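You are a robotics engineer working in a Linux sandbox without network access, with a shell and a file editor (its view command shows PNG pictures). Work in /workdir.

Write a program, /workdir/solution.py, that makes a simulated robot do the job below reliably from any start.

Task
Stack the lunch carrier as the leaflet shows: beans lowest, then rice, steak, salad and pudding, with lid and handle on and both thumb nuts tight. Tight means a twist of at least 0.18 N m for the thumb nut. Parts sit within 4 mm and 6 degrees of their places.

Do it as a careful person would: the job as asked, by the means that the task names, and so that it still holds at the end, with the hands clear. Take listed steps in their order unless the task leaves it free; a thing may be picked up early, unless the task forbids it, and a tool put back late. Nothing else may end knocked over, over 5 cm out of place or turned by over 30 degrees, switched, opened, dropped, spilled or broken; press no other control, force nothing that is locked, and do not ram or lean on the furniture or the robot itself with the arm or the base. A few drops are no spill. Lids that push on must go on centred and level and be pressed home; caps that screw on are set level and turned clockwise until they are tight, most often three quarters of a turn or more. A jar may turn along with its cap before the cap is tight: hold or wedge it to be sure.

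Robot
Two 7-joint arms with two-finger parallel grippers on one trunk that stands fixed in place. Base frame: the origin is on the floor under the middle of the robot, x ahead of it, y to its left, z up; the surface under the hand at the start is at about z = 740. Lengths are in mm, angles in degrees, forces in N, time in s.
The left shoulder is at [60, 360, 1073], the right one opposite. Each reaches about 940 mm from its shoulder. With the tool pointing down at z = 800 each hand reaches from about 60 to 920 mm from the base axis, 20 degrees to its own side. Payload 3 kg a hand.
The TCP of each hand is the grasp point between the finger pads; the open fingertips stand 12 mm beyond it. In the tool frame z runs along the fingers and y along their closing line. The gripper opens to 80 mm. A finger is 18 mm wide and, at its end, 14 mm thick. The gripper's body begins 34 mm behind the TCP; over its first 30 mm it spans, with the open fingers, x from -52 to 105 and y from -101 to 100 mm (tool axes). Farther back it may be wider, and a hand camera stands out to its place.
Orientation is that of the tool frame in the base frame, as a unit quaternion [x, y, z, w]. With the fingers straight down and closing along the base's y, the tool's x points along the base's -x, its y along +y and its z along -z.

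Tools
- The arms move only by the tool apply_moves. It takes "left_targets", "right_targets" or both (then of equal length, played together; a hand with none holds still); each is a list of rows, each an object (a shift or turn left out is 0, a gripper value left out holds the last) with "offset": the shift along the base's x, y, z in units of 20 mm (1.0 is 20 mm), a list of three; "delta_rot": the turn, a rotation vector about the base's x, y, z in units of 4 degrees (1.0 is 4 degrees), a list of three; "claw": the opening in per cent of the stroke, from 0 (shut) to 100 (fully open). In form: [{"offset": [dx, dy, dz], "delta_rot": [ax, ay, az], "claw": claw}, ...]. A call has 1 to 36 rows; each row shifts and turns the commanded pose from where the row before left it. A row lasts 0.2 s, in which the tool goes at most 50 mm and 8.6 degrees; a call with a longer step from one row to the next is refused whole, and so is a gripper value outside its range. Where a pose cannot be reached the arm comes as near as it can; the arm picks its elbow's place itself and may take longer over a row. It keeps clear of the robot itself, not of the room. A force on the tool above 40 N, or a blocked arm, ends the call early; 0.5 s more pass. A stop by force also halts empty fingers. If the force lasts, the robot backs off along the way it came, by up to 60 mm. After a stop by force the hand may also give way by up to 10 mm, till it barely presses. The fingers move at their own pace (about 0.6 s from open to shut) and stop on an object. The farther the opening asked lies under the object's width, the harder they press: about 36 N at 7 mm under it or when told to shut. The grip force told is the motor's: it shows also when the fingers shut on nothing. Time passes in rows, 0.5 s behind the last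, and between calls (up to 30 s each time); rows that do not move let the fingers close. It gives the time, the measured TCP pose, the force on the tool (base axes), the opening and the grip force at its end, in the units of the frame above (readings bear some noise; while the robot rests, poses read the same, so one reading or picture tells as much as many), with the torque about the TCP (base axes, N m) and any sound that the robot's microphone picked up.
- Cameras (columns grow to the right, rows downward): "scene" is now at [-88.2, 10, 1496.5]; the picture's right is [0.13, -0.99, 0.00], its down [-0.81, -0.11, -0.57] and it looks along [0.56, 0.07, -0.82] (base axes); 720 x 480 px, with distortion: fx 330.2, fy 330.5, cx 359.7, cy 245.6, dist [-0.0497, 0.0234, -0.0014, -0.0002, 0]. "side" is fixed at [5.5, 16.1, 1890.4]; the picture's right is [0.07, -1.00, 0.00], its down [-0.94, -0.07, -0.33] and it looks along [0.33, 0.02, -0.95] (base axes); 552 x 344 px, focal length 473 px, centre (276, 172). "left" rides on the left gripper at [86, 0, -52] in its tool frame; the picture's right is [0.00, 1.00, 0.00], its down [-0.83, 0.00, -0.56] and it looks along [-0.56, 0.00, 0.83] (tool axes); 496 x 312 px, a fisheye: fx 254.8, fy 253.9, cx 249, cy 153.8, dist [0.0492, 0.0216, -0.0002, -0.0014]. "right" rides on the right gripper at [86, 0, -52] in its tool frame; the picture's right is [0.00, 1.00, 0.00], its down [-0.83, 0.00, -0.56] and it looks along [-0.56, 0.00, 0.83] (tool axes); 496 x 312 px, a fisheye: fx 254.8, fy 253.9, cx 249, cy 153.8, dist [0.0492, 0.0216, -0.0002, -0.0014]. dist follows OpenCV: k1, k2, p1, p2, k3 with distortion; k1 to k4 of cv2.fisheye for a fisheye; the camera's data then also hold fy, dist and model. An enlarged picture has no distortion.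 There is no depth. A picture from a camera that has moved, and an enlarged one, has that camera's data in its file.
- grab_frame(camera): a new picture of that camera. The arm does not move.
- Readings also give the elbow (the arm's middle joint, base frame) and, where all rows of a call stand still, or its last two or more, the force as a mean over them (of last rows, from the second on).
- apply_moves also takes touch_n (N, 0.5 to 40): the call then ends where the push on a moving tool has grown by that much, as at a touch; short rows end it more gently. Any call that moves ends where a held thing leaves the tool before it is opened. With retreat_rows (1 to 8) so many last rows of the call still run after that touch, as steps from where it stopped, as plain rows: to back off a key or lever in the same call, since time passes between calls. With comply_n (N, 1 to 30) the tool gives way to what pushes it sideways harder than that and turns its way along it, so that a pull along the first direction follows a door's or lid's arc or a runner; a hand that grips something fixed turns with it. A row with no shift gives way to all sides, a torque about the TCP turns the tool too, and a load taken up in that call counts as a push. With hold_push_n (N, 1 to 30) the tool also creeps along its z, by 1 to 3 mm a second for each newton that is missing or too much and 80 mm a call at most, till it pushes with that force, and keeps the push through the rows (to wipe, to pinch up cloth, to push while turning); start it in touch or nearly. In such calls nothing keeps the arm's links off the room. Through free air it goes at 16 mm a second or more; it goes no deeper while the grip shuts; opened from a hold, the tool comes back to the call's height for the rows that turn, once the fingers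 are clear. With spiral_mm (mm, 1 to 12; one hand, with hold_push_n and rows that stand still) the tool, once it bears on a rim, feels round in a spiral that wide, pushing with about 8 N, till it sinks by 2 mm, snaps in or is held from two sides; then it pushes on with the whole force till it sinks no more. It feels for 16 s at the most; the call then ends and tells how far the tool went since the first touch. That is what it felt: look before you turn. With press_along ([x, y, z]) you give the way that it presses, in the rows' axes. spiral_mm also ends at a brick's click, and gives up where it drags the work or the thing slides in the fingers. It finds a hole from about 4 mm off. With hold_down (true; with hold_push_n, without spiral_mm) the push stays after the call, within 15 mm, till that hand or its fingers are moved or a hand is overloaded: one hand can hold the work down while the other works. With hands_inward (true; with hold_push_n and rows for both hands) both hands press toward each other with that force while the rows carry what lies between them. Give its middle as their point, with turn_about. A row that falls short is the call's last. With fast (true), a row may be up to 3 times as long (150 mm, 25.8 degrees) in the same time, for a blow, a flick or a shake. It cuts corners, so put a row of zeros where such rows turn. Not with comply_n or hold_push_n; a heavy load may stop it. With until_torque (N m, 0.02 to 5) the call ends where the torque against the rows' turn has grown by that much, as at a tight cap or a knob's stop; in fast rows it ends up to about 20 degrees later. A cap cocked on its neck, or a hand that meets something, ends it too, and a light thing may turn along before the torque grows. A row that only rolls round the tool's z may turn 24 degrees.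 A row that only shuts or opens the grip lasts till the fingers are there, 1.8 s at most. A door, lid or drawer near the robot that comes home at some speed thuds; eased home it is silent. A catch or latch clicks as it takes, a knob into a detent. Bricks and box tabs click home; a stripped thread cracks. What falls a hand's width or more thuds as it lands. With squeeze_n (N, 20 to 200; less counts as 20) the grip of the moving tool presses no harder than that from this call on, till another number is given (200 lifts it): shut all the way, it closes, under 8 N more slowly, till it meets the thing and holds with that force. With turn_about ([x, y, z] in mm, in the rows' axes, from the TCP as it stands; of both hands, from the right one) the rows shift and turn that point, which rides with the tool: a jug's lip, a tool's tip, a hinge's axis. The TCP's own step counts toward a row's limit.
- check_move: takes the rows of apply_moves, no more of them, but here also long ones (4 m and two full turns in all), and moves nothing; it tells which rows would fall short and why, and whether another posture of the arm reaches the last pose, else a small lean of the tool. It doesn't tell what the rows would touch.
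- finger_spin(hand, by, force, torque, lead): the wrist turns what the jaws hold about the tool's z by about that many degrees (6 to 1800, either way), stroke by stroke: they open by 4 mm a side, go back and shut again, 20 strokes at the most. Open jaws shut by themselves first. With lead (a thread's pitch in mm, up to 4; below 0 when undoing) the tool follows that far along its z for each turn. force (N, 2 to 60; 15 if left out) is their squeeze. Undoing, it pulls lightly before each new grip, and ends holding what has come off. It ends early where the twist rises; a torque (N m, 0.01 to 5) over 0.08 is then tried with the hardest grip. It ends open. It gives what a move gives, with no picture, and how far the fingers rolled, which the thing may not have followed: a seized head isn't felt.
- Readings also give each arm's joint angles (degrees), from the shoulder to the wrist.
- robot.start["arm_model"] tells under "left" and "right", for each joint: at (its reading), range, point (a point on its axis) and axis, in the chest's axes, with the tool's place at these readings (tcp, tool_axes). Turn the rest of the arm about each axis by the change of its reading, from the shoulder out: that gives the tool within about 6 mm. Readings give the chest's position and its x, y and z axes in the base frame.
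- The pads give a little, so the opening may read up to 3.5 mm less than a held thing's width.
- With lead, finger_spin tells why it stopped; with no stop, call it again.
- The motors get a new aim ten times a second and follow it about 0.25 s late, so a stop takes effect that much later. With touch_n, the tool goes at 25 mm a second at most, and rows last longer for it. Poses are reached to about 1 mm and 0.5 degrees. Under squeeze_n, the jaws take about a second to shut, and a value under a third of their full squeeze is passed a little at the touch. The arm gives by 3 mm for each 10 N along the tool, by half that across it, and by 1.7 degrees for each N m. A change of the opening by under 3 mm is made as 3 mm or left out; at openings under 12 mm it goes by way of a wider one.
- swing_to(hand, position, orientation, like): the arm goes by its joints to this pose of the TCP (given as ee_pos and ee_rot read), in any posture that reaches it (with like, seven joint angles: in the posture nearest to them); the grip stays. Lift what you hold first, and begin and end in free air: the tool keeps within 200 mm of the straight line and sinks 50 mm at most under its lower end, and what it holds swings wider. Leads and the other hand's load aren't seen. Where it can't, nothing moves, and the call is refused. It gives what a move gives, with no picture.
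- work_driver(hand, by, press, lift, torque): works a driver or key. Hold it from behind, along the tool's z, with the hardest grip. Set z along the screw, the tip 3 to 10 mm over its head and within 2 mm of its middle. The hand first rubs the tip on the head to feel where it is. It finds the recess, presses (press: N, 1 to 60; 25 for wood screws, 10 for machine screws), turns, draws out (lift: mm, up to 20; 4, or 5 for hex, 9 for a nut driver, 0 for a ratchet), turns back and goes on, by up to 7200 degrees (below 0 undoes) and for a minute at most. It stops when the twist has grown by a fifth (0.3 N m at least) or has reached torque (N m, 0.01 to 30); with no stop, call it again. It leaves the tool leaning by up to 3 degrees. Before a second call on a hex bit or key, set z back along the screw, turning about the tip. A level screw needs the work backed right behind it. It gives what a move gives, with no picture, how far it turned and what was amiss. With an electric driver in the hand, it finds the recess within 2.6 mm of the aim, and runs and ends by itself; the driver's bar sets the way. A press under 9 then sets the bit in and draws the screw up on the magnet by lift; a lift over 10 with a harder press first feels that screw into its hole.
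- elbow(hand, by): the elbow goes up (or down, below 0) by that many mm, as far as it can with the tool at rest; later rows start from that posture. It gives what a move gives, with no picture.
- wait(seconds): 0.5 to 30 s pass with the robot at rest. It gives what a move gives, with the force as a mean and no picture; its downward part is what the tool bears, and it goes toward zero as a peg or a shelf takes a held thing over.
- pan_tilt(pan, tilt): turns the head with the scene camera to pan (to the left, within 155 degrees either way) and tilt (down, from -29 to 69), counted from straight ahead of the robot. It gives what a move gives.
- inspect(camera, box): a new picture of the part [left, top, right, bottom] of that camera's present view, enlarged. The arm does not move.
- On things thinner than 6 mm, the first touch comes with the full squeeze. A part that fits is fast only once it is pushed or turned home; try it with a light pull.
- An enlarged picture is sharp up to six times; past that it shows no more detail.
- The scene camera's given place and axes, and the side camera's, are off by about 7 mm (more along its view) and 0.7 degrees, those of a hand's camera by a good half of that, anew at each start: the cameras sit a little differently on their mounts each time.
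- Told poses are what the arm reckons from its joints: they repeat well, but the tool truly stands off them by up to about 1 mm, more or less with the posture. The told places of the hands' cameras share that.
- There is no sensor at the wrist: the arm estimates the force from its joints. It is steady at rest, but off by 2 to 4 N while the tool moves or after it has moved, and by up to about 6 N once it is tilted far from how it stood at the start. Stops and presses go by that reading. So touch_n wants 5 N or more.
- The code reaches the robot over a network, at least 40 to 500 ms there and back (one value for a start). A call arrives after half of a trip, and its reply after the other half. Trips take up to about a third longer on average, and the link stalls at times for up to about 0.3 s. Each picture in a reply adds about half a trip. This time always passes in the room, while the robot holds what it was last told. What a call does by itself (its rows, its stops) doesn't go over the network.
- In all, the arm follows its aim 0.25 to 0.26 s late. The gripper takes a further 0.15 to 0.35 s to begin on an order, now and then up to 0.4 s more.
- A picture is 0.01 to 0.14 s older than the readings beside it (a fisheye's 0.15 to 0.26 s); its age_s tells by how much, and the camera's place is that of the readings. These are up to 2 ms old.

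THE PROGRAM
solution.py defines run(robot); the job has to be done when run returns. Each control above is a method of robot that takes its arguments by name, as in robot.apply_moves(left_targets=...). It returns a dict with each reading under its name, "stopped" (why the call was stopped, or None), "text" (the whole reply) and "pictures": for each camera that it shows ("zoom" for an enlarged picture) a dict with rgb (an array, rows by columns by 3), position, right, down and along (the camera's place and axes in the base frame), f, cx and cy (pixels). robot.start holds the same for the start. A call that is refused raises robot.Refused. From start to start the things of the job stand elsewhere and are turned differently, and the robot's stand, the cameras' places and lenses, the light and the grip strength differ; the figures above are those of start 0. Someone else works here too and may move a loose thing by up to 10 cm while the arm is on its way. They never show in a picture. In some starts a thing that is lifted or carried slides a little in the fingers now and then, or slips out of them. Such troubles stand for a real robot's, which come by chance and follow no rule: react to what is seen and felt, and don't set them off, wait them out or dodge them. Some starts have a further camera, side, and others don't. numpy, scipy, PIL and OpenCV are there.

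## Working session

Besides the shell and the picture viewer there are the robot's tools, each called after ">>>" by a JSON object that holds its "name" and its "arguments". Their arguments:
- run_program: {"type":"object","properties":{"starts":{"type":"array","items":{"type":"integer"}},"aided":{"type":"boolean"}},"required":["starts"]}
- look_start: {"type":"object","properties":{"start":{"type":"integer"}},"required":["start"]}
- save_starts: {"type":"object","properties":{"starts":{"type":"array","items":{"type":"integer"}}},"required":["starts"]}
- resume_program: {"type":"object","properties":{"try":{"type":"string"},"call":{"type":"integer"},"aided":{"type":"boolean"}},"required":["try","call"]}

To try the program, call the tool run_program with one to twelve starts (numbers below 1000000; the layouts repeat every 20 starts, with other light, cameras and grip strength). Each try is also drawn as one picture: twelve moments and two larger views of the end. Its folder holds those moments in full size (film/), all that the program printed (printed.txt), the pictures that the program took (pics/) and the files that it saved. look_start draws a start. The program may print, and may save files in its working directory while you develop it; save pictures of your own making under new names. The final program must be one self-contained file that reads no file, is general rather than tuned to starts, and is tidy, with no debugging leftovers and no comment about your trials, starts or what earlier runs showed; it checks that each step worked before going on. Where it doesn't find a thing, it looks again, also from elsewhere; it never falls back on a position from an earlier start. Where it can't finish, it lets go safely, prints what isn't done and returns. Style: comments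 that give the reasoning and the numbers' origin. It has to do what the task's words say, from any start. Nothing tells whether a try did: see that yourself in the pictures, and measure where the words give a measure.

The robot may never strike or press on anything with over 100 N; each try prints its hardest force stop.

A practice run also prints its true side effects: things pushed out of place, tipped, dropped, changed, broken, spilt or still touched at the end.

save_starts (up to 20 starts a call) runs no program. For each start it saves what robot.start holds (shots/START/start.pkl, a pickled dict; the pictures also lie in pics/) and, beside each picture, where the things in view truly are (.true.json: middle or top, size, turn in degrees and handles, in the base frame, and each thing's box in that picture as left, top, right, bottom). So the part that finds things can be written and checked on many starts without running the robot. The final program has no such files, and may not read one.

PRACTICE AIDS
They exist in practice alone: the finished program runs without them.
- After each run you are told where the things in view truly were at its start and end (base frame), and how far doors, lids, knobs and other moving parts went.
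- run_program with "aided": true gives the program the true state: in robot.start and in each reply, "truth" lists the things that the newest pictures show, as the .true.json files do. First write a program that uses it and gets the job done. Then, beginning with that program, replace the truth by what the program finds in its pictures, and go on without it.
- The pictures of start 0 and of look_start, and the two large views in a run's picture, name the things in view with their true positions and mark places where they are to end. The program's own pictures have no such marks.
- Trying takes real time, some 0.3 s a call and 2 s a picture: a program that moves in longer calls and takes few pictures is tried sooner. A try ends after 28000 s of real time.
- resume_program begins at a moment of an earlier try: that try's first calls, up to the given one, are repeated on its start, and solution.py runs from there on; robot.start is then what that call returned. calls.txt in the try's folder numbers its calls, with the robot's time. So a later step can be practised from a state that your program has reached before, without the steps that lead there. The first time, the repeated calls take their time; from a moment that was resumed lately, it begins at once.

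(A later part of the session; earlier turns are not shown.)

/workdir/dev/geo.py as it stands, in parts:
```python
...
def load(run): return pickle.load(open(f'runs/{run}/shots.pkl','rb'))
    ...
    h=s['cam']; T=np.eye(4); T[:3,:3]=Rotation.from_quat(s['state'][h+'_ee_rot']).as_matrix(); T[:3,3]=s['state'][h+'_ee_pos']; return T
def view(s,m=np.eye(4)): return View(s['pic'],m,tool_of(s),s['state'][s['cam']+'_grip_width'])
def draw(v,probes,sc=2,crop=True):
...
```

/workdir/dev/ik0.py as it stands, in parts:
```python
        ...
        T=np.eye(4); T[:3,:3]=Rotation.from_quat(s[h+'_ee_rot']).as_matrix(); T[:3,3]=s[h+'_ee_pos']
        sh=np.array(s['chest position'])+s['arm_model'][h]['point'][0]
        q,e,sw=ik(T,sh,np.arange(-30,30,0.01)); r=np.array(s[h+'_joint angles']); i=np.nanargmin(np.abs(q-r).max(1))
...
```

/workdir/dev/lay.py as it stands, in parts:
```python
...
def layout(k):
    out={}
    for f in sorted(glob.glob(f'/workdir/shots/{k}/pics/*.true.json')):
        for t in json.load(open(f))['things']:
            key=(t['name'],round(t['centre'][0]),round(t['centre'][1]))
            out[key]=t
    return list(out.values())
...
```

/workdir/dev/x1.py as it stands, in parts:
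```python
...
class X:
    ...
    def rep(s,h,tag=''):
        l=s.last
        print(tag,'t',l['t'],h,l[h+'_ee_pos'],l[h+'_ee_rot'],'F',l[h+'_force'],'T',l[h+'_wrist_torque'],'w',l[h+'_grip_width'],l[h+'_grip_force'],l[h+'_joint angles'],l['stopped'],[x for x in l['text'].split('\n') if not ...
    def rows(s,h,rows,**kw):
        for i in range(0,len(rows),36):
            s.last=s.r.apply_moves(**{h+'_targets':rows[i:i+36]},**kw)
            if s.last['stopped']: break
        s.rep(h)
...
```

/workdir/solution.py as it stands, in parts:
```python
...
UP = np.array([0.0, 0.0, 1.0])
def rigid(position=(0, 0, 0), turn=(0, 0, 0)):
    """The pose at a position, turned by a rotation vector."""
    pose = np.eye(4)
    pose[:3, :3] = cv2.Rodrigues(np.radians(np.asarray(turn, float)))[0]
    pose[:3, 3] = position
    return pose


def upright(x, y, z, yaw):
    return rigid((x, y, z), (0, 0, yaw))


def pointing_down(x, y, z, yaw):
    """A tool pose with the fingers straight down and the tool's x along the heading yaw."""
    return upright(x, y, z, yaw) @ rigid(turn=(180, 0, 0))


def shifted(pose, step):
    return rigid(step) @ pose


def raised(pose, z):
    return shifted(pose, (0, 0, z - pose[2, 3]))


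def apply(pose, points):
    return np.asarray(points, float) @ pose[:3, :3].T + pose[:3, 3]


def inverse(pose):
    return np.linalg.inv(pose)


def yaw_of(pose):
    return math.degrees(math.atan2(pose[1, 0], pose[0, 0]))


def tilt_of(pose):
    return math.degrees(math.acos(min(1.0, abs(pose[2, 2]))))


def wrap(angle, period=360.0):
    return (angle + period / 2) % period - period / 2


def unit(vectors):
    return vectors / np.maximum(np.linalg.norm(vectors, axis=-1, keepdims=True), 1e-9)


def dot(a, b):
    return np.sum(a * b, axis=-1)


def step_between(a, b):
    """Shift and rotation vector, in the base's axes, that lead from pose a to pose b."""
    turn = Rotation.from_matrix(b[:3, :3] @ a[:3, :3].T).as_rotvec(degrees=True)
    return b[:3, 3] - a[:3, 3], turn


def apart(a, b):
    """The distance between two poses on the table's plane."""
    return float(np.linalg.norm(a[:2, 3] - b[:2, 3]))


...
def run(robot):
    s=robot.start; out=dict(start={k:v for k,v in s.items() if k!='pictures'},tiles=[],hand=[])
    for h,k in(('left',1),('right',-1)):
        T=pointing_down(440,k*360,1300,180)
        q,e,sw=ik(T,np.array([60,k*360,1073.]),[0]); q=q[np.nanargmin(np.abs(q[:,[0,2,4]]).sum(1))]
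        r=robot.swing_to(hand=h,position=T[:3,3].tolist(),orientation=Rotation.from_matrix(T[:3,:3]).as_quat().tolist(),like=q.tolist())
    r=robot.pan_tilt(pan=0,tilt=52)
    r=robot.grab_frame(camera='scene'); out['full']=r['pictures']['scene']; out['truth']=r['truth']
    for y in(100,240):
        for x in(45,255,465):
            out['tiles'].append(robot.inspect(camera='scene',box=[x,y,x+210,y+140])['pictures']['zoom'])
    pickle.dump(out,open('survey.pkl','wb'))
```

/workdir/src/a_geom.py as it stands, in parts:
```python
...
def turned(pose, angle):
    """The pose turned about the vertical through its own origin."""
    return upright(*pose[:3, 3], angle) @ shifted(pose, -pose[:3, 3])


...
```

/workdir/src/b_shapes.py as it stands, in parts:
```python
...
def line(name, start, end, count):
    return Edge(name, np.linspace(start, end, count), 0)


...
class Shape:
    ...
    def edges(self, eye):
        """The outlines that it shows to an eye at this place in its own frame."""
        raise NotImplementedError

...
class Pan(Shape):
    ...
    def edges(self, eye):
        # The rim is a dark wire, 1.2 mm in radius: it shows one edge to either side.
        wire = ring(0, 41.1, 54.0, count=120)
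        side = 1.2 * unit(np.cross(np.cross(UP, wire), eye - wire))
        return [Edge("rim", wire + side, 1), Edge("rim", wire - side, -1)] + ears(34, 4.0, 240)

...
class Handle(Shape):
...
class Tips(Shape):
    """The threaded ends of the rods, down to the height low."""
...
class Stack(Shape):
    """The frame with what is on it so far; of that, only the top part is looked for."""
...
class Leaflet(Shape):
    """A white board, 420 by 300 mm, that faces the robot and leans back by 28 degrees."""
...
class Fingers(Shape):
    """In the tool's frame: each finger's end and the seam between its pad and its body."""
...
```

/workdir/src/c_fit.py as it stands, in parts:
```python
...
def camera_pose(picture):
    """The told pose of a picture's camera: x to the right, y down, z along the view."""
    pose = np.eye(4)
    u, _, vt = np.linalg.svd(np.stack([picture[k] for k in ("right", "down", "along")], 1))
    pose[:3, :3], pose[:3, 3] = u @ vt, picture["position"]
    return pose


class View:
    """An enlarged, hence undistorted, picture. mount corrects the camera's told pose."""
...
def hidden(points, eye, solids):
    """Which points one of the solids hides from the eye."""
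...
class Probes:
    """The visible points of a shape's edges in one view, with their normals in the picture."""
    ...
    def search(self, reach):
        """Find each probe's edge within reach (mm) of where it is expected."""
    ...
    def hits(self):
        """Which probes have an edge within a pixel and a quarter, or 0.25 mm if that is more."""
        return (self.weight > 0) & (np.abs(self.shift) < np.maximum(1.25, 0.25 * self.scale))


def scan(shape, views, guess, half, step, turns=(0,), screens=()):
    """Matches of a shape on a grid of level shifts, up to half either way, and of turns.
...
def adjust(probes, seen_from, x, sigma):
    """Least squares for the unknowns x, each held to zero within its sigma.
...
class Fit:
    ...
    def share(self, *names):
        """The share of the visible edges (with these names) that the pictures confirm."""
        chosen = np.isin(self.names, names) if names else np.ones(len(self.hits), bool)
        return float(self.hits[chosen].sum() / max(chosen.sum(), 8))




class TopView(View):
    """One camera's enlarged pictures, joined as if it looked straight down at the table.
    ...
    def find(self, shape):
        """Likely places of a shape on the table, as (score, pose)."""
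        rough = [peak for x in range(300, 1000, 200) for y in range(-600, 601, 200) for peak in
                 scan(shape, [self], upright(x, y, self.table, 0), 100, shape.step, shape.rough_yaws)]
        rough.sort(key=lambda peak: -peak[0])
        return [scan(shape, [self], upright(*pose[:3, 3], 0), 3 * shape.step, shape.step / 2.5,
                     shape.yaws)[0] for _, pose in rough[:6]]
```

```bash
cd /workdir; cat > src/d_arm.py <<'E'


# --------------------------------------------------------------------------------------------
# The arms
# --------------------------------------------------------------------------------------------

# Link lengths, read off arm_model: upper arm, the elbow's jog off both axes, forearm, the
# wrist's offset from the tool's axis, and from there to the TCP.
UPPER, JOG, FORE, WRIST, HAND = 316.0, 82.5, 384.0, 88.0, 207.0
# From shoulder to wrist: 5 degrees short of the elbow's stop, and 10 mm short of full stretch.
SPAN = (242.0, 710.0)
# The told place of a hand's camera in the tool's frame.
LENS = rigid((86.4, 0, -51.9), (0, -34.2, 0)) @ rigid(turn=(0, 0, 90))
# Balls (x, y, z, radius) in the tool's frame that cover the gripper, its camera and the wrist.
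HAND_BALLS = np.array(
    [(0, y, -66, 32) for y in range(-72, 73, 24)] + [(0, y, -48, 14) for y in (-88, 88)]
    + [(85, 0, -56, 22), (55, 0, -70, 24), (-30, 0, -60, 22), (-64, 0, -125, 24)]
    + [(0, 0, z, 47) for z in range(-130, -271, -35)], float)
# Balls (back from the wrist, toward the robot's middle, radius) that cover the forearm.
FOREARM_BALLS = np.array([(0, 0, 55), (0, 70, 55), (70, 75, 45), (140, 55, 50), (200, 10, 60),
                          (260, 0, 62), (320, 0, 62)], float)


class Setback(Exception):
    """A step went wrong, in a way that a new look and a new try may mend."""


class Link:
    """The robot's controls, with its newest readings."""

    def __init__(self, robot):
        self.robot, self.readings = robot, dict(robot.start)

    def call(self, control, **arguments):
        try:
            reply = getattr(self.robot, control)(**arguments)
        except self.robot.Refused as refusal:
            raise Setback(f"{control} was refused: {refusal}") from refusal
        self.readings.update(reply)
        return reply

    def zoom(self, camera, box):
        return self.call("inspect", camera=camera, box=[int(b) for b in box])["pictures"]["zoom"]


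def gap(centres, solid):
    """How far points lie outside a solid; 0 inside it."""
    outside = np.maximum(np.maximum(solid.low - centres, centres - solid.high), 0)
    if not solid.is_round:
        return np.linalg.norm(outside, axis=-1)
    radial = np.linalg.norm(centres[..., :2] - (solid.low + solid.high)[:2] / 2, axis=-1)
    return np.hypot(np.maximum(radial - solid.high[1], 0), outside[..., 2])


class Arm:
    """One arm, always kept in the upright plane through its shoulder and its hand.

    Left to itself the elbow drifts, as the hand turns, into postures that sweep the forearm
    over the table. So the arm travels by swings to known postures, and rows serve only for
    upright lines and short shifts, which keep the posture.
    """

    def __init__(self, link, name):
        self.link, self.name = link, name
        self.side = 1 if name == "left" else -1
        model = link.readings["arm_model"][name]
        self.shoulder = np.add(link.readings["chest position"], model["point"][0])
        self.ranges = np.array(model["range"])
        self.fisheye = link.robot.start["pictures"][name]
        self.mount = np.eye(4)    # the camera's true pose, in the frame of its told one
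        self.trim = np.eye(4)     # the tool's pose by the last picture, in that of its told one
        self.held = None          # the pose of the held part in the tool's frame

    def read(self, what):
        return self.link.readings[f"{self.name}_{what}"]

    @property
    def told(self):
        return rigid(self.read("ee_pos"), Rotation.from_quat(self.read("ee_rot")).as_rotvec(degrees=True))

    @property
    def pose(self):
        return self.told @ self.trim

    # ---- Postures ----

    def posture(self, poses):
        """For tool poses: the joint angles, the wrist's place and the forearm's direction."""
        flange = poses[..., :3, 3] - HAND * poses[..., :3, 2] - self.shoulder
        out = unit(flange * (1, 1, 0))
        pitch = np.arctan2(dot(poses[..., :3, 2], out), -poses[..., 2, 2])
        ahead = dot(flange, out) - WRIST * np.cos(pitch)
        above = flange[..., 2] - WRIST * np.sin(pitch)
        span, upper, fore = np.hypot(ahead, above), math.hypot(UPPER, JOG), math.hypot(FORE, JOG)

        def corner(side, opposite):
            return np.arccos(np.clip((side ** 2 + span ** 2 - opposite ** 2) / (2 * side * span), -1, 1))

        rise = np.arctan2(above, ahead)
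        upper_rise = rise + corner(upper, fore) + math.atan2(JOG, UPPER)
        fore_rise = rise - corner(fore, upper) - math.atan2(JOG, FORE)
        heading = np.arctan2(out[..., 1], out[..., 0])
        roll = self.side * (np.arctan2(poses[..., 1, 0], poses[..., 0, 0]) - heading) - np.pi
        joints = np.degrees(np.stack(
            [-self.side * heading, np.pi / 2 - upper_rise, 0 * span, upper_rise - fore_rise,
             0 * span, fore_rise + np.pi / 2 - pitch, roll], -1))
        middle = self.ranges.mean(1)
        wrist = self.shoulder + ahead[..., None] * out + above[..., None] * UP
        forearm = np.cos(fore_rise)[..., None] * out + np.sin(fore_rise)[..., None] * UP
        return middle + wrap(joints - middle), wrist, forearm

    def within_reach(self, pose):
        """The pose, moved toward or away from the shoulder as far as the arm's span demands."""
        off = self.posture(pose)[1] - self.shoulder
        ahead = math.hypot(*off[:2])
        least, most = (math.sqrt(max(s ** 2 - off[2] ** 2, 0)) for s in (SPAN[0] + 3, SPAN[1] - 3))
        # With the wrist under 170 mm ahead of the shoulder, the hand would meet the upper arm.
        return shifted(pose, (np.clip(ahead, max(least, 170), most) - ahead) * unit(off * (1, 1, 0)))

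    def strain(self, poses, obstacles, opening=None):
        """What speaks against each tool pose: 0 if nothing, up to 1 for each tight spot, or inf.

        obstacles are (shape, pose). The fingers count only if their opening is given.
        """
        joints, wrist, forearm = self.posture(poses)
        span = np.linalg.norm(wrist - self.shoulder, axis=-1)
        slack = np.minimum(joints - self.ranges[:, 0], self.ranges[:, 1] - joints).min(-1)
        balls = HAND_BALLS if opening is None else np.vstack([HAND_BALLS] + [
            [(0, y * (opening / 2 + 7), 2, 9), (0, y * (opening / 2 + 12), -20, 13)] for y in (1, -1)])
        inward = -self.side * unit(np.cross(UP, (wrist - self.shoulder)))
        centres = np.concatenate([
            np.einsum("pij,bj->pbi", poses[:, :3, :3], balls[:, :3]) + poses[:, None, :3, 3],
            wrist[:, None] - FOREARM_BALLS[:, :1] * forearm[:, None]
            + FOREARM_BALLS[:, 1:2] * inward[:, None]], 1)
        radii = np.concatenate([balls[:, 3], FOREARM_BALLS[:, 2]])
        room = np.full(len(poses), np.inf)
        for shape, pose in obstacles:
            local = apply(inverse(pose), centres)
            for solid in shape.bulk:
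                room = np.minimum(room, (gap(local, solid) - radii).min(1))
        # Each margin with the value from which on it is ample.
        margins = [(room, 30), (slack - 3, 20), (span - SPAN[0], 40), (SPAN[1] - span, 50)]
        return sum(np.where(m < 0, np.inf, np.clip(1 - m / ample, 0, 1) ** 2) for m, ample in margins)

    # ---- Moves ----

    def command(self, control, may_stop=False, **arguments):
        stopped = self.link.call(control, **arguments)["stopped"]
        if self.held is not None and (self.read("grip_width") < 2 or "left the tool" in (stopped or "")):
            self.held = None
            raise Setback("it slipped out of the fingers")
        if stopped and not may_stop:
            raise Setback(f"the {self.name} arm was stopped: {stopped}")
        return bool(stopped)

    def rows(self, rows, may_stop=False, **options):
        """Play rows, in calls of 36 at the most. Returns whether they were stopped."""
        return any(self.command("apply_moves", may_stop, **{f"{self.name}_targets": rows[k:k + 36]}, **options)
                   for k in range(0, len(rows), 36))

    def glide(self, target, step=30.0, touch=None, bend=False):
        """Go straight to a pose, step mm a row; with bend, keep within reach on the way.

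        With touch (N) the move ends where it meets something, and returns whether it did.
        """
        start = self.pose
        shift, turn = step_between(start, target)
        count = math.ceil(max(np.linalg.norm(shift) / step, np.linalg.norm(turn) / 6, 1))
        way = [rigid(start[:3, 3] + t * shift, t * turn) @ shifted(start, -start[:3, 3])
               for t in np.arange(1, count + 1) / count]
        way = [start] + [self.within_reach(pose) if bend else pose for pose in way]
        steps = [step_between(a, b) for a, b in zip(way, way[1:])]
        # The last row stands still, so that a fisheye's late picture shows the hand at rest.
        rows = [dict(offset=(s / 20).tolist(), delta_rot=(t / 4).tolist()) for s, t in steps] + [{}]
        return self.rows(rows, True, touch_n=touch) if touch else self.rows(rows)

    def rise(self, z):
        if self.pose[2, 3] < z - 5:
            self.glide(raised(self.pose, z), bend=True)

    def swing(self, target):
        """Swing to a pose, in free air. Between such postures the tool stays upright."""
        start, target = self.pose, self.within_reach(target)
        (first, near, _), (last, far, _) = self.posture(start), self.posture(target)
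        heading = -self.side * (last[0] - first[0])
        reach = [math.hypot(*(pose[:3, 3] - self.shoulder)[:2]) for pose in (start, target)]
        # A swing sags as the elbow opens; in legs of 150 mm that is under 10 mm.
        legs = math.ceil(abs(reach[1] - reach[0]) / 150)
        for t in np.arange(1, legs) / legs:
            outward = unit((start[:3, 3] - self.shoulder) * (1, 1, 0)) * t * (reach[1] - reach[0])
            leg = shifted(turned(start, self.side * t * (last[6] - first[6])),
                          outward + t * (target[2, 3] - start[2, 3]) * UP)
            self.swing_straight(upright(*self.shoulder, t * heading) @ shifted(leg, -self.shoulder))
        self.swing_straight(target)

    def swing_straight(self, pose):
        self.command("swing_to", hand=self.name, position=pose[:3, 3].tolist(),
                     orientation=Rotation.from_matrix(pose[:3, :3]).as_quat().tolist(),
                     like=self.posture(pose)[0].tolist())

    def around(self, heading, reach, z, roll=180):
        """A pose at a reach from the shoulder, heading degrees out to this arm's own side."""
        place = apply(upright(*self.shoulder[:2], z, self.side * heading), (reach, 0, 0))
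        return pointing_down(*place, self.side * (heading + roll))

    def claw(self, opening):
        """Set the fingers' opening, in mm of their 80 mm stroke."""
        self.rows([{"claw": opening / 0.8}])

    # ---- Pictures ----

    def view(self, box):
        picture = self.link.zoom(self.name, box)
        # The camera's told pose follows the tool more truly than the told TCP does.
        tool = camera_pose(picture) @ inverse(LENS)
        self.trim = inverse(self.told) @ tool
        return View(picture, self.mount, tool, self.read("grip_width"))

    def pixels(self, points):
        """Where points lie in the fisheye's own picture."""
        seen = apply(inverse(self.pose @ LENS @ self.mount), points)
        angle = np.minimum(np.arctan2(np.hypot(*seen[:, :2].T), seen[:, 2]), 1.3)
        lens = self.fisheye
        radius = angle * np.polyval([*lens["dist"][::-1], 1], angle ** 2)
        return unit(seen[:, :2]) * radius[:, None] * (lens["f"], lens["fy"]) + (lens["cx"], lens["cy"])

    def look(self, points, margin):
        """An enlarged picture of the points, with a margin (mm) round them."""
        pixels = self.pixels(np.vstack([points + margin * k * axis for axis in np.eye(3)[:2] for k in (1, -1)]))
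        size = np.array(self.fisheye["rgb"].shape[1::-1])
        low, high = np.clip([pixels.min(0), pixels.max(0)], 0, size)
        # Boxes under 110 px are enlarged over 4.5 times, which only blurs the edges.
        half = np.maximum(high - low, 110) / 2
        middle = np.clip((low + high) / 2, half, size - half)
        return self.view([*(middle - half), *(middle + half)])

    def outline(self, shape, pose):
        """The points of a shape's edges, in the base frame."""
        eye = apply(inverse(pose) @ self.pose, LENS[:3, 3])
        return apply(pose, np.vstack([edge.points for edge in shape.edges(eye)]))
E
cat > src/e_job.py <<'E'


# --------------------------------------------------------------------------------------------
# The job
# --------------------------------------------------------------------------------------------

TABLE = 740.0    # about; the hands' cameras measure it
HIGH = 330.0     # travel height of the TCP over the table: a held pan clears rods and leaflet by 25
TOUCH = 7.0      # N; above the 2 to 4 N by which the force reading drifts in motion
TWIST = 0.32     # N m; the 0.18 asked for, with room for the reading's drift
ROUGH = (2.5, 1.5, 1.0, 0.6, 0.6)    # mm within which a fit seeks its edges, round by round
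FINE = (1.0, 0.6, 0.5)


class Thing:
    """Something on the table. pose is None while its place is unknown."""

    def __init__(self, name, shape, seat=None):
        self.name, self.shape, self.pose = name, shape, None
        self.seat = seat    # height of its underside in the finished carrier


Plan = collections.namedtuple("Plan", "strain arm grip goal")


def parts():
    """The parts in the leaflet's order. Pans nest 4 mm deep, so they follow every 38 mm."""
    pans = [("bean pan", (0.40, 0.20, -0.55), (1.13, 0.10, -1.00)),       # red
            ("rice pan", (0.00, -0.05, 0.65), (-0.40, -0.68, -0.70)),     # blue
            ("steak pan", (0.40, 0.24, -0.29), (0.18, 0.90, -0.25)),      # yellow
            ("salad pan", (-0.10, 0.70, 0.25), (-0.65, 0.43, -0.80)),     # green
            ("pudding pan", (0.59, 0.77, -0.33), (-0.02, -0.04, 0.20))]   # white
    return ([Thing(name, Pan(food, wall), 7 + 38 * k) for k, (name, food, wall) in enumerate(pans)]
            + [Thing("lid", Lid(), 195), Thing("handle", Handle(), 219)]
            + [Thing(f"{which} thumb nut", Nut(), 225) for which in ("first", "second")])


class Job:
    def __init__(self, robot):
        self.link = Link(robot)
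        self.arms = [Arm(self.link, name) for name in ("left", "right")]
        self.table = TABLE
        self.stack, self.leaflet = Thing("frame", Stack()), Thing("leaflet", Leaflet())
        self.loose = parts()
        self.free_rods = [ROD, -ROD]
        self.bias = np.zeros(3)    # by how much the scene camera's places are off
        self.working = None        # the arm that is over the table

    def things(self):
        return [self.stack, *self.loose, self.leaflet]

    def obstacles(self, but=None):
        return [(t.shape, t.pose) for t in self.things() if t.pose is not None and t is not but]

    # ---- Getting about ----

    def park(self, arm):
        arm.rise(self.table + HIGH)
        arm.swing(arm.around(55, 400, self.table + 480))

    def travel(self, arm, pose):
        """Bring the hand high over a pose, with the other arm out of the way."""
        if self.working is not arm:
            self.park(self.arms[arm is self.arms[0]])
            self.working = arm
        arm.rise(self.table + HIGH)
        arm.swing(raised(pose, self.table + HIGH))

    # ---- Finding things ----

    def scene_view(self):
        """The table by the scene camera. Arms raised straight ahead hide the least of it."""
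        for arm in self.arms[::-1] if self.working is self.arms[1] else self.arms:
            arm.rise(self.table + HIGH)
            arm.swing(arm.around(0, 380, self.table + 560))
        self.working = None
        self.link.call("pan_tilt", pan=0, tilt=52)
        boxes = [(x, y, x + 210, y + 140) for x in (45, 255, 465) for y in (100, 240)]
        views = [View(self.link.zoom("scene", box)) for box in boxes]
        for view in views:
            view.pose = shifted(view.pose, self.bias)
        return TopView(views, self.table)

    def survey(self):
        """Look for all things whose place is unknown."""
        view = self.scene_view()
        found = [(score, thing, pose) for thing in self.things() if thing.pose is None
                 for score, pose in view.find(thing.shape) if score > 0.45]
        for score, thing, pose in sorted(found, key=lambda f: -f[0]):
            if thing.pose is None and all(apart(pose, place) > shape.core + thing.shape.core
                                          for shape, place in self.obstacles()):
                thing.pose = pose

    def locate(self, arm, shape, guess, doubt, sigma=(5, 5, 1, 0.3, 0.3, 5)):
        """Fit a shape, up to doubt mm from a guess, in a picture by the hand's camera."""
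        views = [arm.look(arm.outline(shape, guess), doubt)]
        turns = np.linspace(-0.3, 0.3, 11) * doubt if len(shape.yaws) > 1 else [0]
        guess = scan(shape, views, guess, doubt, max(1.0, doubt / 20), turns)[0][1]
        return Fit(shape, views, guess, sigma, ROUGH)

    def calibrate(self, arm):
        """Find how a hand's camera really sits, from views of the frame and of its own fingers.

        Turning the hand shows the camera's offset from the tool's axis, the rods' length shows
        its tilt, and the fingers its height.
        """
        stack, sights = self.stack, []
        arm.claw(80)
        for roll in (-75, 0, 75):
            over = pointing_down(*stack.pose[:2, 3], self.table + HIGH, 0)
            joints = arm.posture(over)[0]
            self.travel(arm, turned(over, arm.side * (roll - 45 - joints[6])))
            arm.glide(arm.within_reach(raised(arm.pose, self.table + TIP + 50)))
            fingers = Fingers(arm.read("grip_width"))
            view = arm.look(np.vstack([arm.outline(stack.shape, stack.pose), arm.outline(fingers, arm.pose)]), 25)
            guess = scan(stack.shape, [view], stack.pose, 45, 1.5, range(-8, 9, 2))[0][1]
            sights.append((view, Fit(stack.shape, [view], guess, (8, 8, 5, 1, 1, 4), ROUGH).pose))
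        start = raised(upright(*np.mean([pose[:3, 3] for _, pose in sights], 0), yaw_of(sights[1][1])), self.table)

        def cameras(x):
            return [inverse(view.told @ rigid(x[:3], x[3:6])) for view, _ in sights]

        def frame_seen(x):
            return [camera @ start @ rigid(x[6:9], (0, 0, x[9])) for camera in cameras(x)]

        def all_seen(x):
            return frame_seen(x) + [inverse(LENS @ rigid(x[:3], x[3:6]))] * len(sights)

        x, sigma = np.zeros(10), np.array([5, 5, 5, 0.5, 0.5, 0.5, 20, 20, 2, 5])
        probes = [Probes(stack.shape, view, pose).search(0.8) for view, pose in sights]
        for _ in range(6):
            x = adjust(probes, frame_seen, x, sigma)
        for reach in ROUGH:
            arm.mount, stack.pose = rigid(x[:3], x[3:6]), start @ rigid(x[6:9], (0, 0, x[9]))
            for view, _ in sights:
                view.pose = view.told @ arm.mount
            probes = ([Probes(stack.shape, view, stack.pose).search(reach) for view, _ in sights]
                      + [Probes(fingers, view, view.tool).search(reach) for view, _ in sights])
            x = adjust(probes, all_seen, x, sigma)
        shares = [float(p.hits().mean()) if len(p.points) else 0.0 for p in probes]
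        trace("calibrated", arm, x=x, shares=shares, probes=probes)
        if min(shares[:len(sights)]) < 0.4:
            raise Setback("the views of the frame don't agree")
        self.table = stack.pose[2, 3]

    # ---- Choosing hand and grip ----

    def column(self, arm, pose):
        """Poses of the tool on its way down to a pose."""
        return [pose] + [arm.within_reach(shifted(pose, z * UP)) for z in (45, 100, 170)]

    def goals(self, part, grip, stack):
        """The poses that the part may take on the stack, with the tool's x along the rods' line."""
        rods = self.free_rods if isinstance(part.shape, Nut) else [0]
        return [stack @ upright(x, 0, part.seat, yaw - yaw_of(grip)) for x in rods for yaw in (0, 180)]

    def plan(self, part, stack):
        """The easiest way to bring a part onto the stack, if that stands at this pose."""
        others = self.obstacles(but=part)[1:] + [(self.stack.shape, stack)]
        tall = [others[-1]] + [o for o in others if o[0] is self.leaflet.shape]
        best = Plan(np.inf, None, None, None)
        for arm, grip in itertools.product(self.arms, part.shape.grips):
            pick = arm.strain(np.array(self.column(arm, part.pose @ grip)), others, part.shape.opening).max()
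            pick += tilt_of(grip) / 20
            if pick >= best.strain:
                continue
            for goal in self.goals(part, grip, stack):
                way = [raised(goal, z) @ grip for z in np.linspace(goal[2, 3], self.table + TIP + 20, 4)]
                if isinstance(part.shape, Nut):
                    way += [pointing_down(*goal[:2, 3], way[0][2, 3], yaw_of(way[0]) + a) for a in (-60, 60)]
                turn = abs(arm.posture(way[0])[0][6] - arm.posture(part.pose @ grip)[0][6])
                strain = pick + arm.strain(np.array(way), tall).max() + turn / 2000 + 0.05 * (arm is not self.working)
                if strain < best.strain:
                    best = Plan(strain, arm, grip, inverse(stack) @ goal)
        return best

    # ---- Picking up and putting down ----

    def pick(self, arm, thing, grip):
        shape = thing.shape
        self.travel(arm, thing.pose @ grip)
        arm.claw(shape.opening)
        for height, doubt in ((130, 35), (45, 6)):
            arm.glide(shifted(thing.pose @ grip, height * UP), bend=True)
            fit = self.locate(arm, shape, raised(thing.pose, self.table), doubt)
            trace("located", arm, thing=thing, fit=fit)
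            if fit.share() < 0.45:
                thing.pose = None
                raise Setback(f"the {thing.name} is not where it was")
            thing.pose = fit.pose
        if arm.glide(upright(*thing.pose[:2, 3], self.table, yaw_of(thing.pose)) @ grip, 5, TOUCH):
            raise Setback(f"the fingers met something on their way to the {thing.name}")
        arm.claw(0)
        if abs(arm.read("grip_width") - shape.width) > 2.5:
            arm.claw(shape.opening)
            raise Setback(f"the fingers shut to {arm.read('grip_width')} mm on the {thing.name}")
        arm.held = inverse(grip)
        arm.glide(shifted(arm.pose, 30 * UP), 10, bend=True)
        self.check_grip(arm, thing)

    def check_grip(self, arm, thing):
        """Measure how the part sits in the fingers. Returns by how much its holes have moved."""
        guess = arm.pose @ arm.held
        view = arm.look(arm.outline(thing.shape, guess), 5)
        guess = view.tool @ arm.held
        turns = range(-6, 7) if len(thing.shape.yaws) > 1 else [0]
        guess = scan(thing.shape, [view], guess, 4, 0.8, turns)[0][1]
        fit = Fit(thing.shape, [view], guess, (3, 3, 2, 1.5, 1.5, 3 * (len(turns) > 1)), ROUGH)
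        before, arm.held = arm.held, inverse(view.tool) @ fit.pose
        holes = [(x, 0, thing.shape.holes_low) for x in (thing.shape.core * 0 + ROD, -ROD)]
        moved = np.abs(apply(before, holes) - apply(arm.held, holes)).max()
        trace("held", arm, thing=thing, fit=fit, moved=moved)
        if fit.share() < 0.4 or fit.share("hole") < 0.4:
            arm.held = before
            raise Setback(f"the {thing.name} has shifted in the fingers")
        return moved

    def put_down(self, arm, thing, place):
        self.travel(arm, place @ inverse(arm.held))
        arm.glide(shifted(place, 30 * UP) @ inverse(arm.held), bend=True)
        arm.glide(shifted(place, -UP) @ inverse(arm.held), 3, TOUCH)
        self.release(arm, thing)
        thing.pose = place

    def release(self, arm, thing):
        arm.held = None
        arm.claw(thing.shape.opening)

    # ---- Threading a part onto the rods ----

    def measure_rods(self, arm, part, goal):
        """Measure the rods' tips from beside them, where the held part doesn't hide them."""
        stack, views = self.stack, []
        low = max(TIP - 23, stack.shape.height + 3)
        for aside in part.shape.asides:
            over = raised(stack.pose @ goal, self.table + TIP + 16) @ inverse(arm.held)
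            pose = over @ rigid((0, aside * (-1 if arm.held[1, 3] < -20 else 1), 0))
            if not views:
                self.travel(arm, pose)
            arm.glide(arm.within_reach(pose))
            for x in self.free_rods:
                tip = arm.outline(Tips([x], low), stack.pose)
                if not hidden(apply(inverse(arm.pose @ arm.held), tip[:1]),
                              apply(inverse(arm.held), LENS[:3, 3]), part.shape.solids)[0]:
                    views.append(arm.look(tip, 12))
        tips = Tips(self.free_rods, low)
        both = len(self.free_rods) == 2
        guess = scan(tips, views, stack.pose, 10, 0.6, np.arange(-3, 3.1, 0.5) if both else [0])[0][1]
        fit = Fit(tips, views, guess, (3, 3, 1, 0, 0, 2 * both), FINE)
        trace("rods", arm, thing=stack, fit=fit)
        if fit.share() < 0.45:
            stack.pose = None
            raise Setback("the frame is not where it was")
        stack.pose = fit.pose

    def thread(self, arm, part, goal):
        """Lower the held part over the rods' tips, until they stand 9 mm in its holes."""
        self.measure_rods(arm, part, goal)
        tips = self.stack.pose[2, 3] + TIP - part.shape.holes_low

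        def holding_at(z):
            return raised(self.stack.pose @ goal, z) @ inverse(arm.held)

        arm.glide(holding_at(tips + part.shape.holes_low + 16))
        for _ in range(4):
            arm.glide(holding_at(tips + 5), 12)
            self.check_grip(arm, part)
            shift, turn = step_between(arm.pose, holding_at(tips + 5))
            trace("aligned", arm, shift=shift, turn=turn)
            # The holes leave the rods 1 mm of play and the tips' chamfer takes up 1 mm more.
            if math.hypot(*shift[:2]) + ROD * math.radians(abs(turn[2])) < 0.5:
                break
        met = arm.glide(holding_at(tips - 9), 2, TOUCH)
        if self.check_grip(arm, part) > 2.5 or (met and arm.pose[2, 3] > holding_at(tips - 5)[2, 3]):
            raise Setback(f"the {part.name} caught on a rod's tip")

    def lower(self, arm, part, goal):
        """Slide the part down the rods until it rests."""
        seat = (self.stack.pose @ goal @ inverse(arm.held))[2, 3]
        for z, step in ((seat + 4, 5), (seat - 2, 1)):
            for _ in range(3):
                if arm.pose[2, 3] > z + 1 and not arm.glide(raised(arm.pose, z), step, TOUCH):
                    break
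                if step == 1:
                    break
        trace("lowered", arm, off=arm.pose[2, 3] - seat)
        if arm.pose[2, 3] > seat + 3:
            raise Setback(f"the {part.name} sticks on the rods")

    def is_seated(self, arm, part, goal):
        seat = self.stack.pose @ goal
        fit = self.locate(arm, part.shape, seat, 5, (3, 3, 2, 1, 1, 3))
        shift = fit.pose[:3, 3] - seat[:3, 3]
        trace("seated", arm, thing=part, fit=fit, shift=shift)
        return fit.share() > 0.4 and np.abs(shift).max() < 3

    def tighten(self, arm, nut, goal):
        """Run the nut down in strokes of 120 degrees, which keep the fingers off the handle's post."""
        middle = yaw_of(arm.pose)
        place = self.stack.pose @ goal
        z = place[2, 3] + 6
        for stroke in range(30):
            start = pointing_down(*place[:2, 3], z + 15, middle + 60)
            arm.claw(34)
            turn = wrap(yaw_of(start) - yaw_of(arm.pose))
            arm.swing_straight(start) if stroke == 0 else None
            arm.glide(start)
            arm.claw(0)
            before = arm.read("wrist_torque")[2]
            stopped = arm.rows([dict(delta_rot=[0, 0, -2], offset=[0, 0, -0.001])] * 15, True, until_torque=TWIST)
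            trace("stroke", arm, stroke=stroke, before=before, stopped=stopped)
            z = max(z - 1 / 3, place[2, 3])
            if stopped:
                held = arm.read("wrist_torque")[2]
                arm.claw(34)
                trace("twist", arm, held=held)
                return
        raise Setback(f"the {nut.name} doesn't get tight")

    def stack_part(self, part):
        if part.pose is None or self.stack.pose is None:
            self.survey()
        if part.pose is None or self.stack.pose is None:
            raise Setback(f"the {part.name} or the frame can't be seen")
        plan = self.plan(part, self.stack.pose)
        trace("plan", plan.arm, part=part, plan=plan)
        if plan.arm is None:
            raise Setback(f"neither arm can bring the {part.name} onto the frame")
        arm, goal, is_nut = plan.arm, plan.goal, isinstance(part.shape, Nut)
        self.pick(arm, part, plan.grip)
        self.thread(arm, part, goal)
        self.lower(arm, part, shifted(goal, 6 * is_nut * UP))
        self.release(arm, part)
        if is_nut:
            self.tighten(arm, part, goal)
        if not self.is_seated(arm, part, goal):
            part.pose = None
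            raise Setback(f"the {part.name} is not in its place")
        if is_nut:
            self.free_rods.remove(round(goal[0, 3]))
        else:
            self.stack.shape = Stack(part.shape, part.seat)
        self.loose.remove(part)

    def recover(self, part):
        for arm in self.arms:
            if arm.held is not None:
                arm.rise(self.table + HIGH)
                self.put_down(arm, part, part.pose)

    def run(self):
        self.survey()
        trace("surveyed", None, job=self)
        surveyed = self.stack.pose
        for arm in self.arms[::-1]:
            self.calibrate(arm)
        self.bias = (self.stack.pose - surveyed)[:3, 3] * (1, 1, 0)
        for thing in [*self.loose, self.leaflet]:
            if thing.pose is not None:
                thing.pose = shifted(thing.pose, self.bias)
        for attempt in range(14):
            if not self.loose:
                break
            part = self.loose[0]
            try:
                self.stack_part(part)
            except Setback as setback:
                print("Setback:", setback)
                self.recover(part)
        for arm in self.arms[::-1] if self.working is self.arms[1] else self.arms:
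            self.park(arm)
        print("Not done:" if self.loose else "Done.", ", ".join(p.name for p in self.loose))


def run(robot):
    Job(robot).run()
E
cat > dev/trace.py <<'E'


# ---- development only ----
import pickle, time
LOG=[]; TRUTH={}; NPIC=[0]
_call=Link.call
def _c(self,control,**a):
    r=_call(self,control,**a); CALLS[0]+=1
    if r.get('truth'):
        TRUTH['now']=r['truth']
    x=[l for l in r['text'].split('\n') if l.startswith('heard') or 'short' in l or 'leant' in l or 'reach' in l]
    if x or (r.get('stopped') and 'touch_n' not in a and 'until_torque' not in a): print('   !',CALLS[0],control,r.get('stopped'),[l[:150] for l in x])
    return r
CALLS=[0]; Link.call=_c
_fit=Fit.__init__
def _f(self,shape,views,guess,sigma,reaches,screens=()):
    _fit(self,shape,views,guess,sigma,reaches,screens); self.args=(shape,views,guess,sigma,reaches,screens)
Fit.__init__=_f
def R(v,n=1): return np.round(np.asarray(v,float),n).tolist()
def pack(v): return dict(rgb=v.rgb.astype(np.uint8),told=v.told,pose=v.pose,tool=v.tool,opening=v.opening,f=v.f,centre=v.centre)
def err(name,pose):
    key={'frame':'carrier frame','lid':'carrier lid','handle':'carrying handle'}.get(name,'thumb nut' if 'nut' in name else name)
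    T=[t for t in TRUTH.get('now',[]) if t['name']==key]
    if not T or pose is None: return ''
    t=min(T,key=lambda t:np.linalg.norm(np.array(t['centre'])-pose[:3,3]))
    c=apply(pose,(0,0,t['size'][2]/2))
    return f"err {R(c-t['centre'])} {round(wrap(yaw_of(pose)-t['yaw'],180),1) if 'nut' not in name else ''} tilt {tilt_of(pose):.1f}/{t['tilt']}"
def trace(what,arm,**k):
    head=f"{CALLS[0]} {what} {arm.name[0] if arm else ''}"; rec=dict(what=what,call=CALLS[0])
    if 'fit' in k:
        f=k.pop('fit'); t=k.pop('thing'); sh,views,*rest=f.args
        rec.update(name=t.name,shape=(type(sh).__name__,{a:b for a,b in vars(sh).items() if a in('places','low')}),views=[pack(v) for v in views],guess=rest[0],pose=f.pose,truth=TRUTH.get('now'))
        head+=f" {t.name} share {f.share():.2f} hole {f.share('hole','tip'):.2f} {err(t.name,f.pose)}"
    if what=='calibrated':
        rec.update(views=[pack(p.view) for p in k.pop('probes')[:3]],x=k['x'],truth=TRUTH.get('now'))
    if what=='plan':
        p=k.pop('plan'); head+=f" {k.pop('part').name} strain {p.strain:.2f}"+(f" lean {tilt_of(p.grip):.0f}" if p.arm else '')
    if what=='surveyed':
        head+=' '+str([t.name for t in k.pop('job').things() if t.pose is None])
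    if what in('stroke','twist','lowered'): head+=f" F {arm.read('force')} T {arm.read('wrist_torque')} w {arm.read('grip_width')} z {arm.pose[2,3]:.1f} yaw {yaw_of(arm.pose):.0f}"
    print(head,' '.join(f'{a} {R(b,2)}' for a,b in k.items()))
    if 'views' in rec:
        NPIC[0]+=1; pickle.dump(rec,open(f'rec{NPIC[0]:03d}.pkl','wb'))
E
cat > build.sh <<'E'
#!/bin/sh
cd /workdir; cat src/*.py > solution.py
[ "$1" = dev ] && cat dev/trace.py >> solution.py
python3 -m pyflakes solution.py 2>/dev/null; python3 -c "import solution"
E
chmod +x build.sh; ./build.sh dev
cat > dev/p0.py <<'E'
import sys,pickle,time; sys.path.insert(0,'/workdir')
from solution import *
from lay import layout
class Rb: pass
def job_for(k):
    r=Rb(); r.start=pickle.load(open(f'shots/{k}/start.pkl','rb')); j=Job(r); L=layout(k)
    for t in j.things():
        key={'frame':'carrier frame','lid':'carrier lid','handle':'carrying handle','leaflet':'carrier leaflet'}.get(t.name,'thumb nut' if 'nut' in t.name else t.name)
        u=next((u for u in L if u['name']==key),None)
        if u is None: continue
        L.remove(u); t.pose=upright(*u['centre'][:2],740,u['yaw'])
        if t.name=='leaflet': t.pose=t.pose@upright(0,-96.5,0,90)
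    return j
if __name__=='__main__':
  j=job_for(3); a=j.arms[0]; print(a.posture(a.told)[0].round(1),a.read('joint angles')); a=j.arms[1]; print(a.posture(a.told)[0].round(1),a.read('joint angles'),LENS.round(2))
  for k in range(20):
    j=job_for(k); out=[]; t0=time.time()
    for part in list(j.loose):
        p=j.plan(part,j.stack.pose); out.append(f"{part.name[:4]} {p.arm.name[0] if p.arm else '-'}{p.strain:.2f}{'L' if p.arm and tilt_of(p.grip)>1 else ' '}")
        j.loose.remove(part); j.working=p.arm
        if 'nut' in part.name:
            if p.arm: j.free_rods.remove(round(p.goal[0,3]))
        else: j.stack.shape=Stack(part.shape,part.seat)
    print(f'{k:2d}',*out,round(time.time()-t0,1))
E
python3 dev/p0.py
```

```text
[ 22.5   3.8   0.  118.2   0.   57.8  22.2] [18.0, 3.9, 4.6, 118.1, -0.2, 57.8, 22.6]
[  1.8  -7.1   0.  134.    0.   53.1   1.9] [1.2, -7.1, 0.5, 133.9, 0.1, 53.1, 1.8] [[  0.    -0.83  -0.56  86.4 ]
 [  1.     0.     0.     0.  ]
 [  0.    -0.56   0.83 -51.9 ]
 [  0.     0.     0.     1.  ]]
 0 bean l0.68  rice l0.06  stea r0.08  sala l0.30  pudd l0.04  lid r0.37  hand r0.95L firs r0.36  seco l0.62  0.7
 1 bean l0.07  rice r0.12  stea r0.03  sala r0.00  pudd r0.03  lid l0.39  hand r0.07  firs r0.84  seco r0.92  0.5
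 2 bean l0.06  rice r0.06  stea r0.01  sala r0.60L pudd l0.18  lid r0.38  hand l0.08  firs l0.31  seco l0.91L 0.6
 3 bean l0.11  rice l0.07  stea l0.01  sala r0.07  pudd r0.00  lid r0.33  hand r0.02  firs l0.35  seco l0.45  0.6
 4 bean l0.11  rice r0.08  stea r0.02  sala l0.42  pudd l0.03  lid r0.57  hand r0.05  firs r0.31  seco l0.36  0.7
 5 bean -inf  rice r0.89L stea r0.35  sala l0.07  pudd l0.15  lid r0.46  hand l0.20  firs l0.42  seco r0.62  0.6
 6 bean l0.08  rice l0.08  stea r0.08  sala l0.08  pudd l0.01  lid r0.37  hand r0.07  firs r0.32  seco l0.36  0.7
 7 bean l0.67  rice l0.10  stea l0.04  sala l0.15  pudd l0.04  lid r0.38  hand r0.04  firs l1.17L seco r0.35  0.6
 8 bean l0.08  rice l0.07  stea r0.09  sala l0.12  pudd l0.00  lid r0.81L hand r0.01  firs r0.81  seco l0.35  0.6
 9 bean l0.86L rice r0.20  stea l0.09  sala l0.02  pudd l0.05  lid r0.41  hand l0.06  firs l0.30  seco l0.99  0.7
10 bean l0.65  rice r0.17  stea r0.04  sala l0.07  pudd l0.01  lid r0.40  hand r0.01  firs r0.41  seco r1.11  0.5
11 bean l0.10  rice r0.85L stea r0.04  sala r0.04  pudd r0.04  lid r0.33  hand -inf  firs r0.37  seco r0.40  0.5
12 bean l1.49L rice r0.09  stea r0.04  sala r0.02  pudd r0.03  lid r0.36  hand l0.06  firs l0.31  seco l0.45  0.5
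13 bean l0.10  rice l0.60  stea r0.09  sala r0.37  pudd r0.04  lid r0.32  hand l1.31L firs l0.31  seco r0.35  0.6
14 bean l0.83L rice l0.32  stea l0.06  sala l0.09  pudd l0.01  lid r0.81L hand l0.34  firs l0.32  seco -inf  0.7
15 bean l0.42  rice r0.91  stea l0.06  sala l0.25  pudd l0.04  lid r1.18  hand l0.08  firs -inf  seco r0.68  0.6
16 bean l0.86L rice r0.10  stea r0.05  sala l0.10  pudd l0.19  lid r0.39  hand r0.01  firs l0.36  seco l1.04  0.5
17 bean l0.07  rice l0.68L stea r0.06  sala l0.36  pudd l0.03  lid r0.39  hand r0.07  firs r0.32  seco l0.36  0.5
18 bean l0.09  rice l0.05  stea l0.05  sala l0.08  pudd l0.02  lid r0.39  hand r0.01  firs r0.31  seco l0.55  0.6
19 bean l0.09  rice l0.03  stea r0.06  sala l0.08  pudd l0.04  lid l0.33  hand l0.33  firs r1.07  seco l0.35  0.5
```

>>> {"name": "run_program", "arguments": {"starts": [6], "aided": true}}

```text
start 6: the program crashed; ended at 302 s after 187 calls; force stops 0; side effects: none; picture: runs/011_start6/film.png
truly, at the start (base frame, mm): carrier frame middle [501.0, 21.0, 862.0], turned -85.0 degrees; bean pan middle [632.0, 468.0, 761.0], turned 111.0 degrees; rice pan middle [735.0, -30.0, 761.0], turned -128.0 degrees; steak pan middle [380.0, 258.0, 761.0], turned 162.0 degrees; salad pan middle [446.0, 448.0, 761.0], turned 91.0 degrees; pudding pan middle [563.0, 229.0, 761.0], turned -78.0 degrees; carrier lid middle [605.0, -246.0, 752.0], turned 68.0 degrees; carrying handle middle [335.0, 44.0, 762.0], turned -36.0 degrees; thumb nut middle [472.0, -291.0, 747.0], turned 118.0 degrees; thumb nut middle [343.0, -186.0, 747.0], turned 145.0 degrees; carrier leaflet middle [842.0, 337.0, 873.0], turned -89.0 degrees
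truly, at the end (base frame, mm): carrier frame middle [501.0, 22.0, 862.0], turned -83.0 degrees; bean pan middle [501.0, 22.0, 768.0], turned 96.0 degrees; rice pan middle [501.0, 22.0, 806.0], turned -83.0 degrees; steak pan middle [386.0, 399.0, 787.0], turned 179.0 degrees; salad pan middle [449.0, 455.0, 761.0], turned 89.0 degrees; pudding pan middle [563.0, 229.0, 761.0], turned -78.0 degrees; carrier lid middle [605.0, -246.0, 752.0], turned 68.0 degrees; carrying handle middle [335.0, 44.0, 762.0], turned -36.0 degrees; thumb nut middle [472.0, -291.0, 747.0], turned 118.0 degrees; thumb nut middle [343.0, -186.0, 747.0], turned 145.0 degrees
 3.26
180 aligned r shift [1.48, -0.78, 2.33] turn [1.4, -0.36, -0.73]
182 held r steak pan share 0.75 hole 0.96 err [0.1, 0.0, -1.2] -0.1 tilt 0.0/0 moved 0.17
182 aligned r shift [0.27, -0.01, 0.37] turn [0.03, 0.02, -0.27]
184 held r steak pan share 0.72 hole 0.96 err [-0.1, 0.4, -1.1] -0.1 tilt 0.7/1 moved 0.71
Setback: the steak pan caught on a rod's tip
   ! 187 apply_moves stopped in row 1 (right hand): the held thing left the tool; the commanded pose is now the measured one ['heard: thud']
Traceback (most recent call last):
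  File "solution.py", line 1235, in run
    self.stack_part(part)
    ~~~~~~~~~~~~~~~^^^^^^
  File "solution.py", line 1200, in stack_part
    self.thread(arm, part, goal)
    ~~~~~~~~~~~^^^^^^^^^^^^^^^^^
  File "solution.py", line 1144, in thread
    raise Setback(f"the {part.name} caught on a rod's tip")
<run_path>.Setback: the steak pan caught on a rod's tip

During handling of the above exception, another exception occurred:

Traceback (most recent call last):
  File "solution.py", line 1245, in run
    Job(robot).run()
    ~~~~~~~~~~~~~~^^
  File "solution.py", line 1238, in run
    self.recover(part)
    ~~~~~~~~~~~~^^^^^^
  File "solution.py", line 1218, in recover
    self.put_down(arm, part, part.pose)
    ~~~~~~~~~~~~~^^^^^^^^^^^^^^^^^^^^^^
  File "solution.py", line 1089, in put_down
    arm.glide(shifted(place, 30 * UP) @ inverse(arm.held), bend=True)
    ~~~~~~~~~^^^^^^^^^^^^^^^^^^^^^^^^^^^^^^^^^^^^^^^^^^^^^^^^^^^^^^^^
  File "solution.py", line 804, in glide
    return self.rows(rows, True, touch_n=touch) if touch else self.rows(rows)
                                                              ~~~~~~~~~^^^^^^
  File "solution.py", line 787, in rows
    return any(self.command("apply_moves", may_stop, **{f"{self.name}_targets": rows[k:k + 36]}, **options)
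  File "solution.py", line 787, in <genexpr>
    return any(self.command("apply_moves", may_stop, **{f"{self.name}_targets": rows[k:k + 36]}, **options)
               ~~~~~~~~~~~~^^^^^^^^^^^^^^^^^^^^^^^^^^^^^^^^^^^^^^^^^^^^^^^^^^^^^^^^^^^^^^^^^^^^^^^^^^^^^^^^
  File "solution.py", line 780, in command
    raise Setback("it slipped out of the fingers")
<run_path>.Setback: it slipped out of the fingers
```

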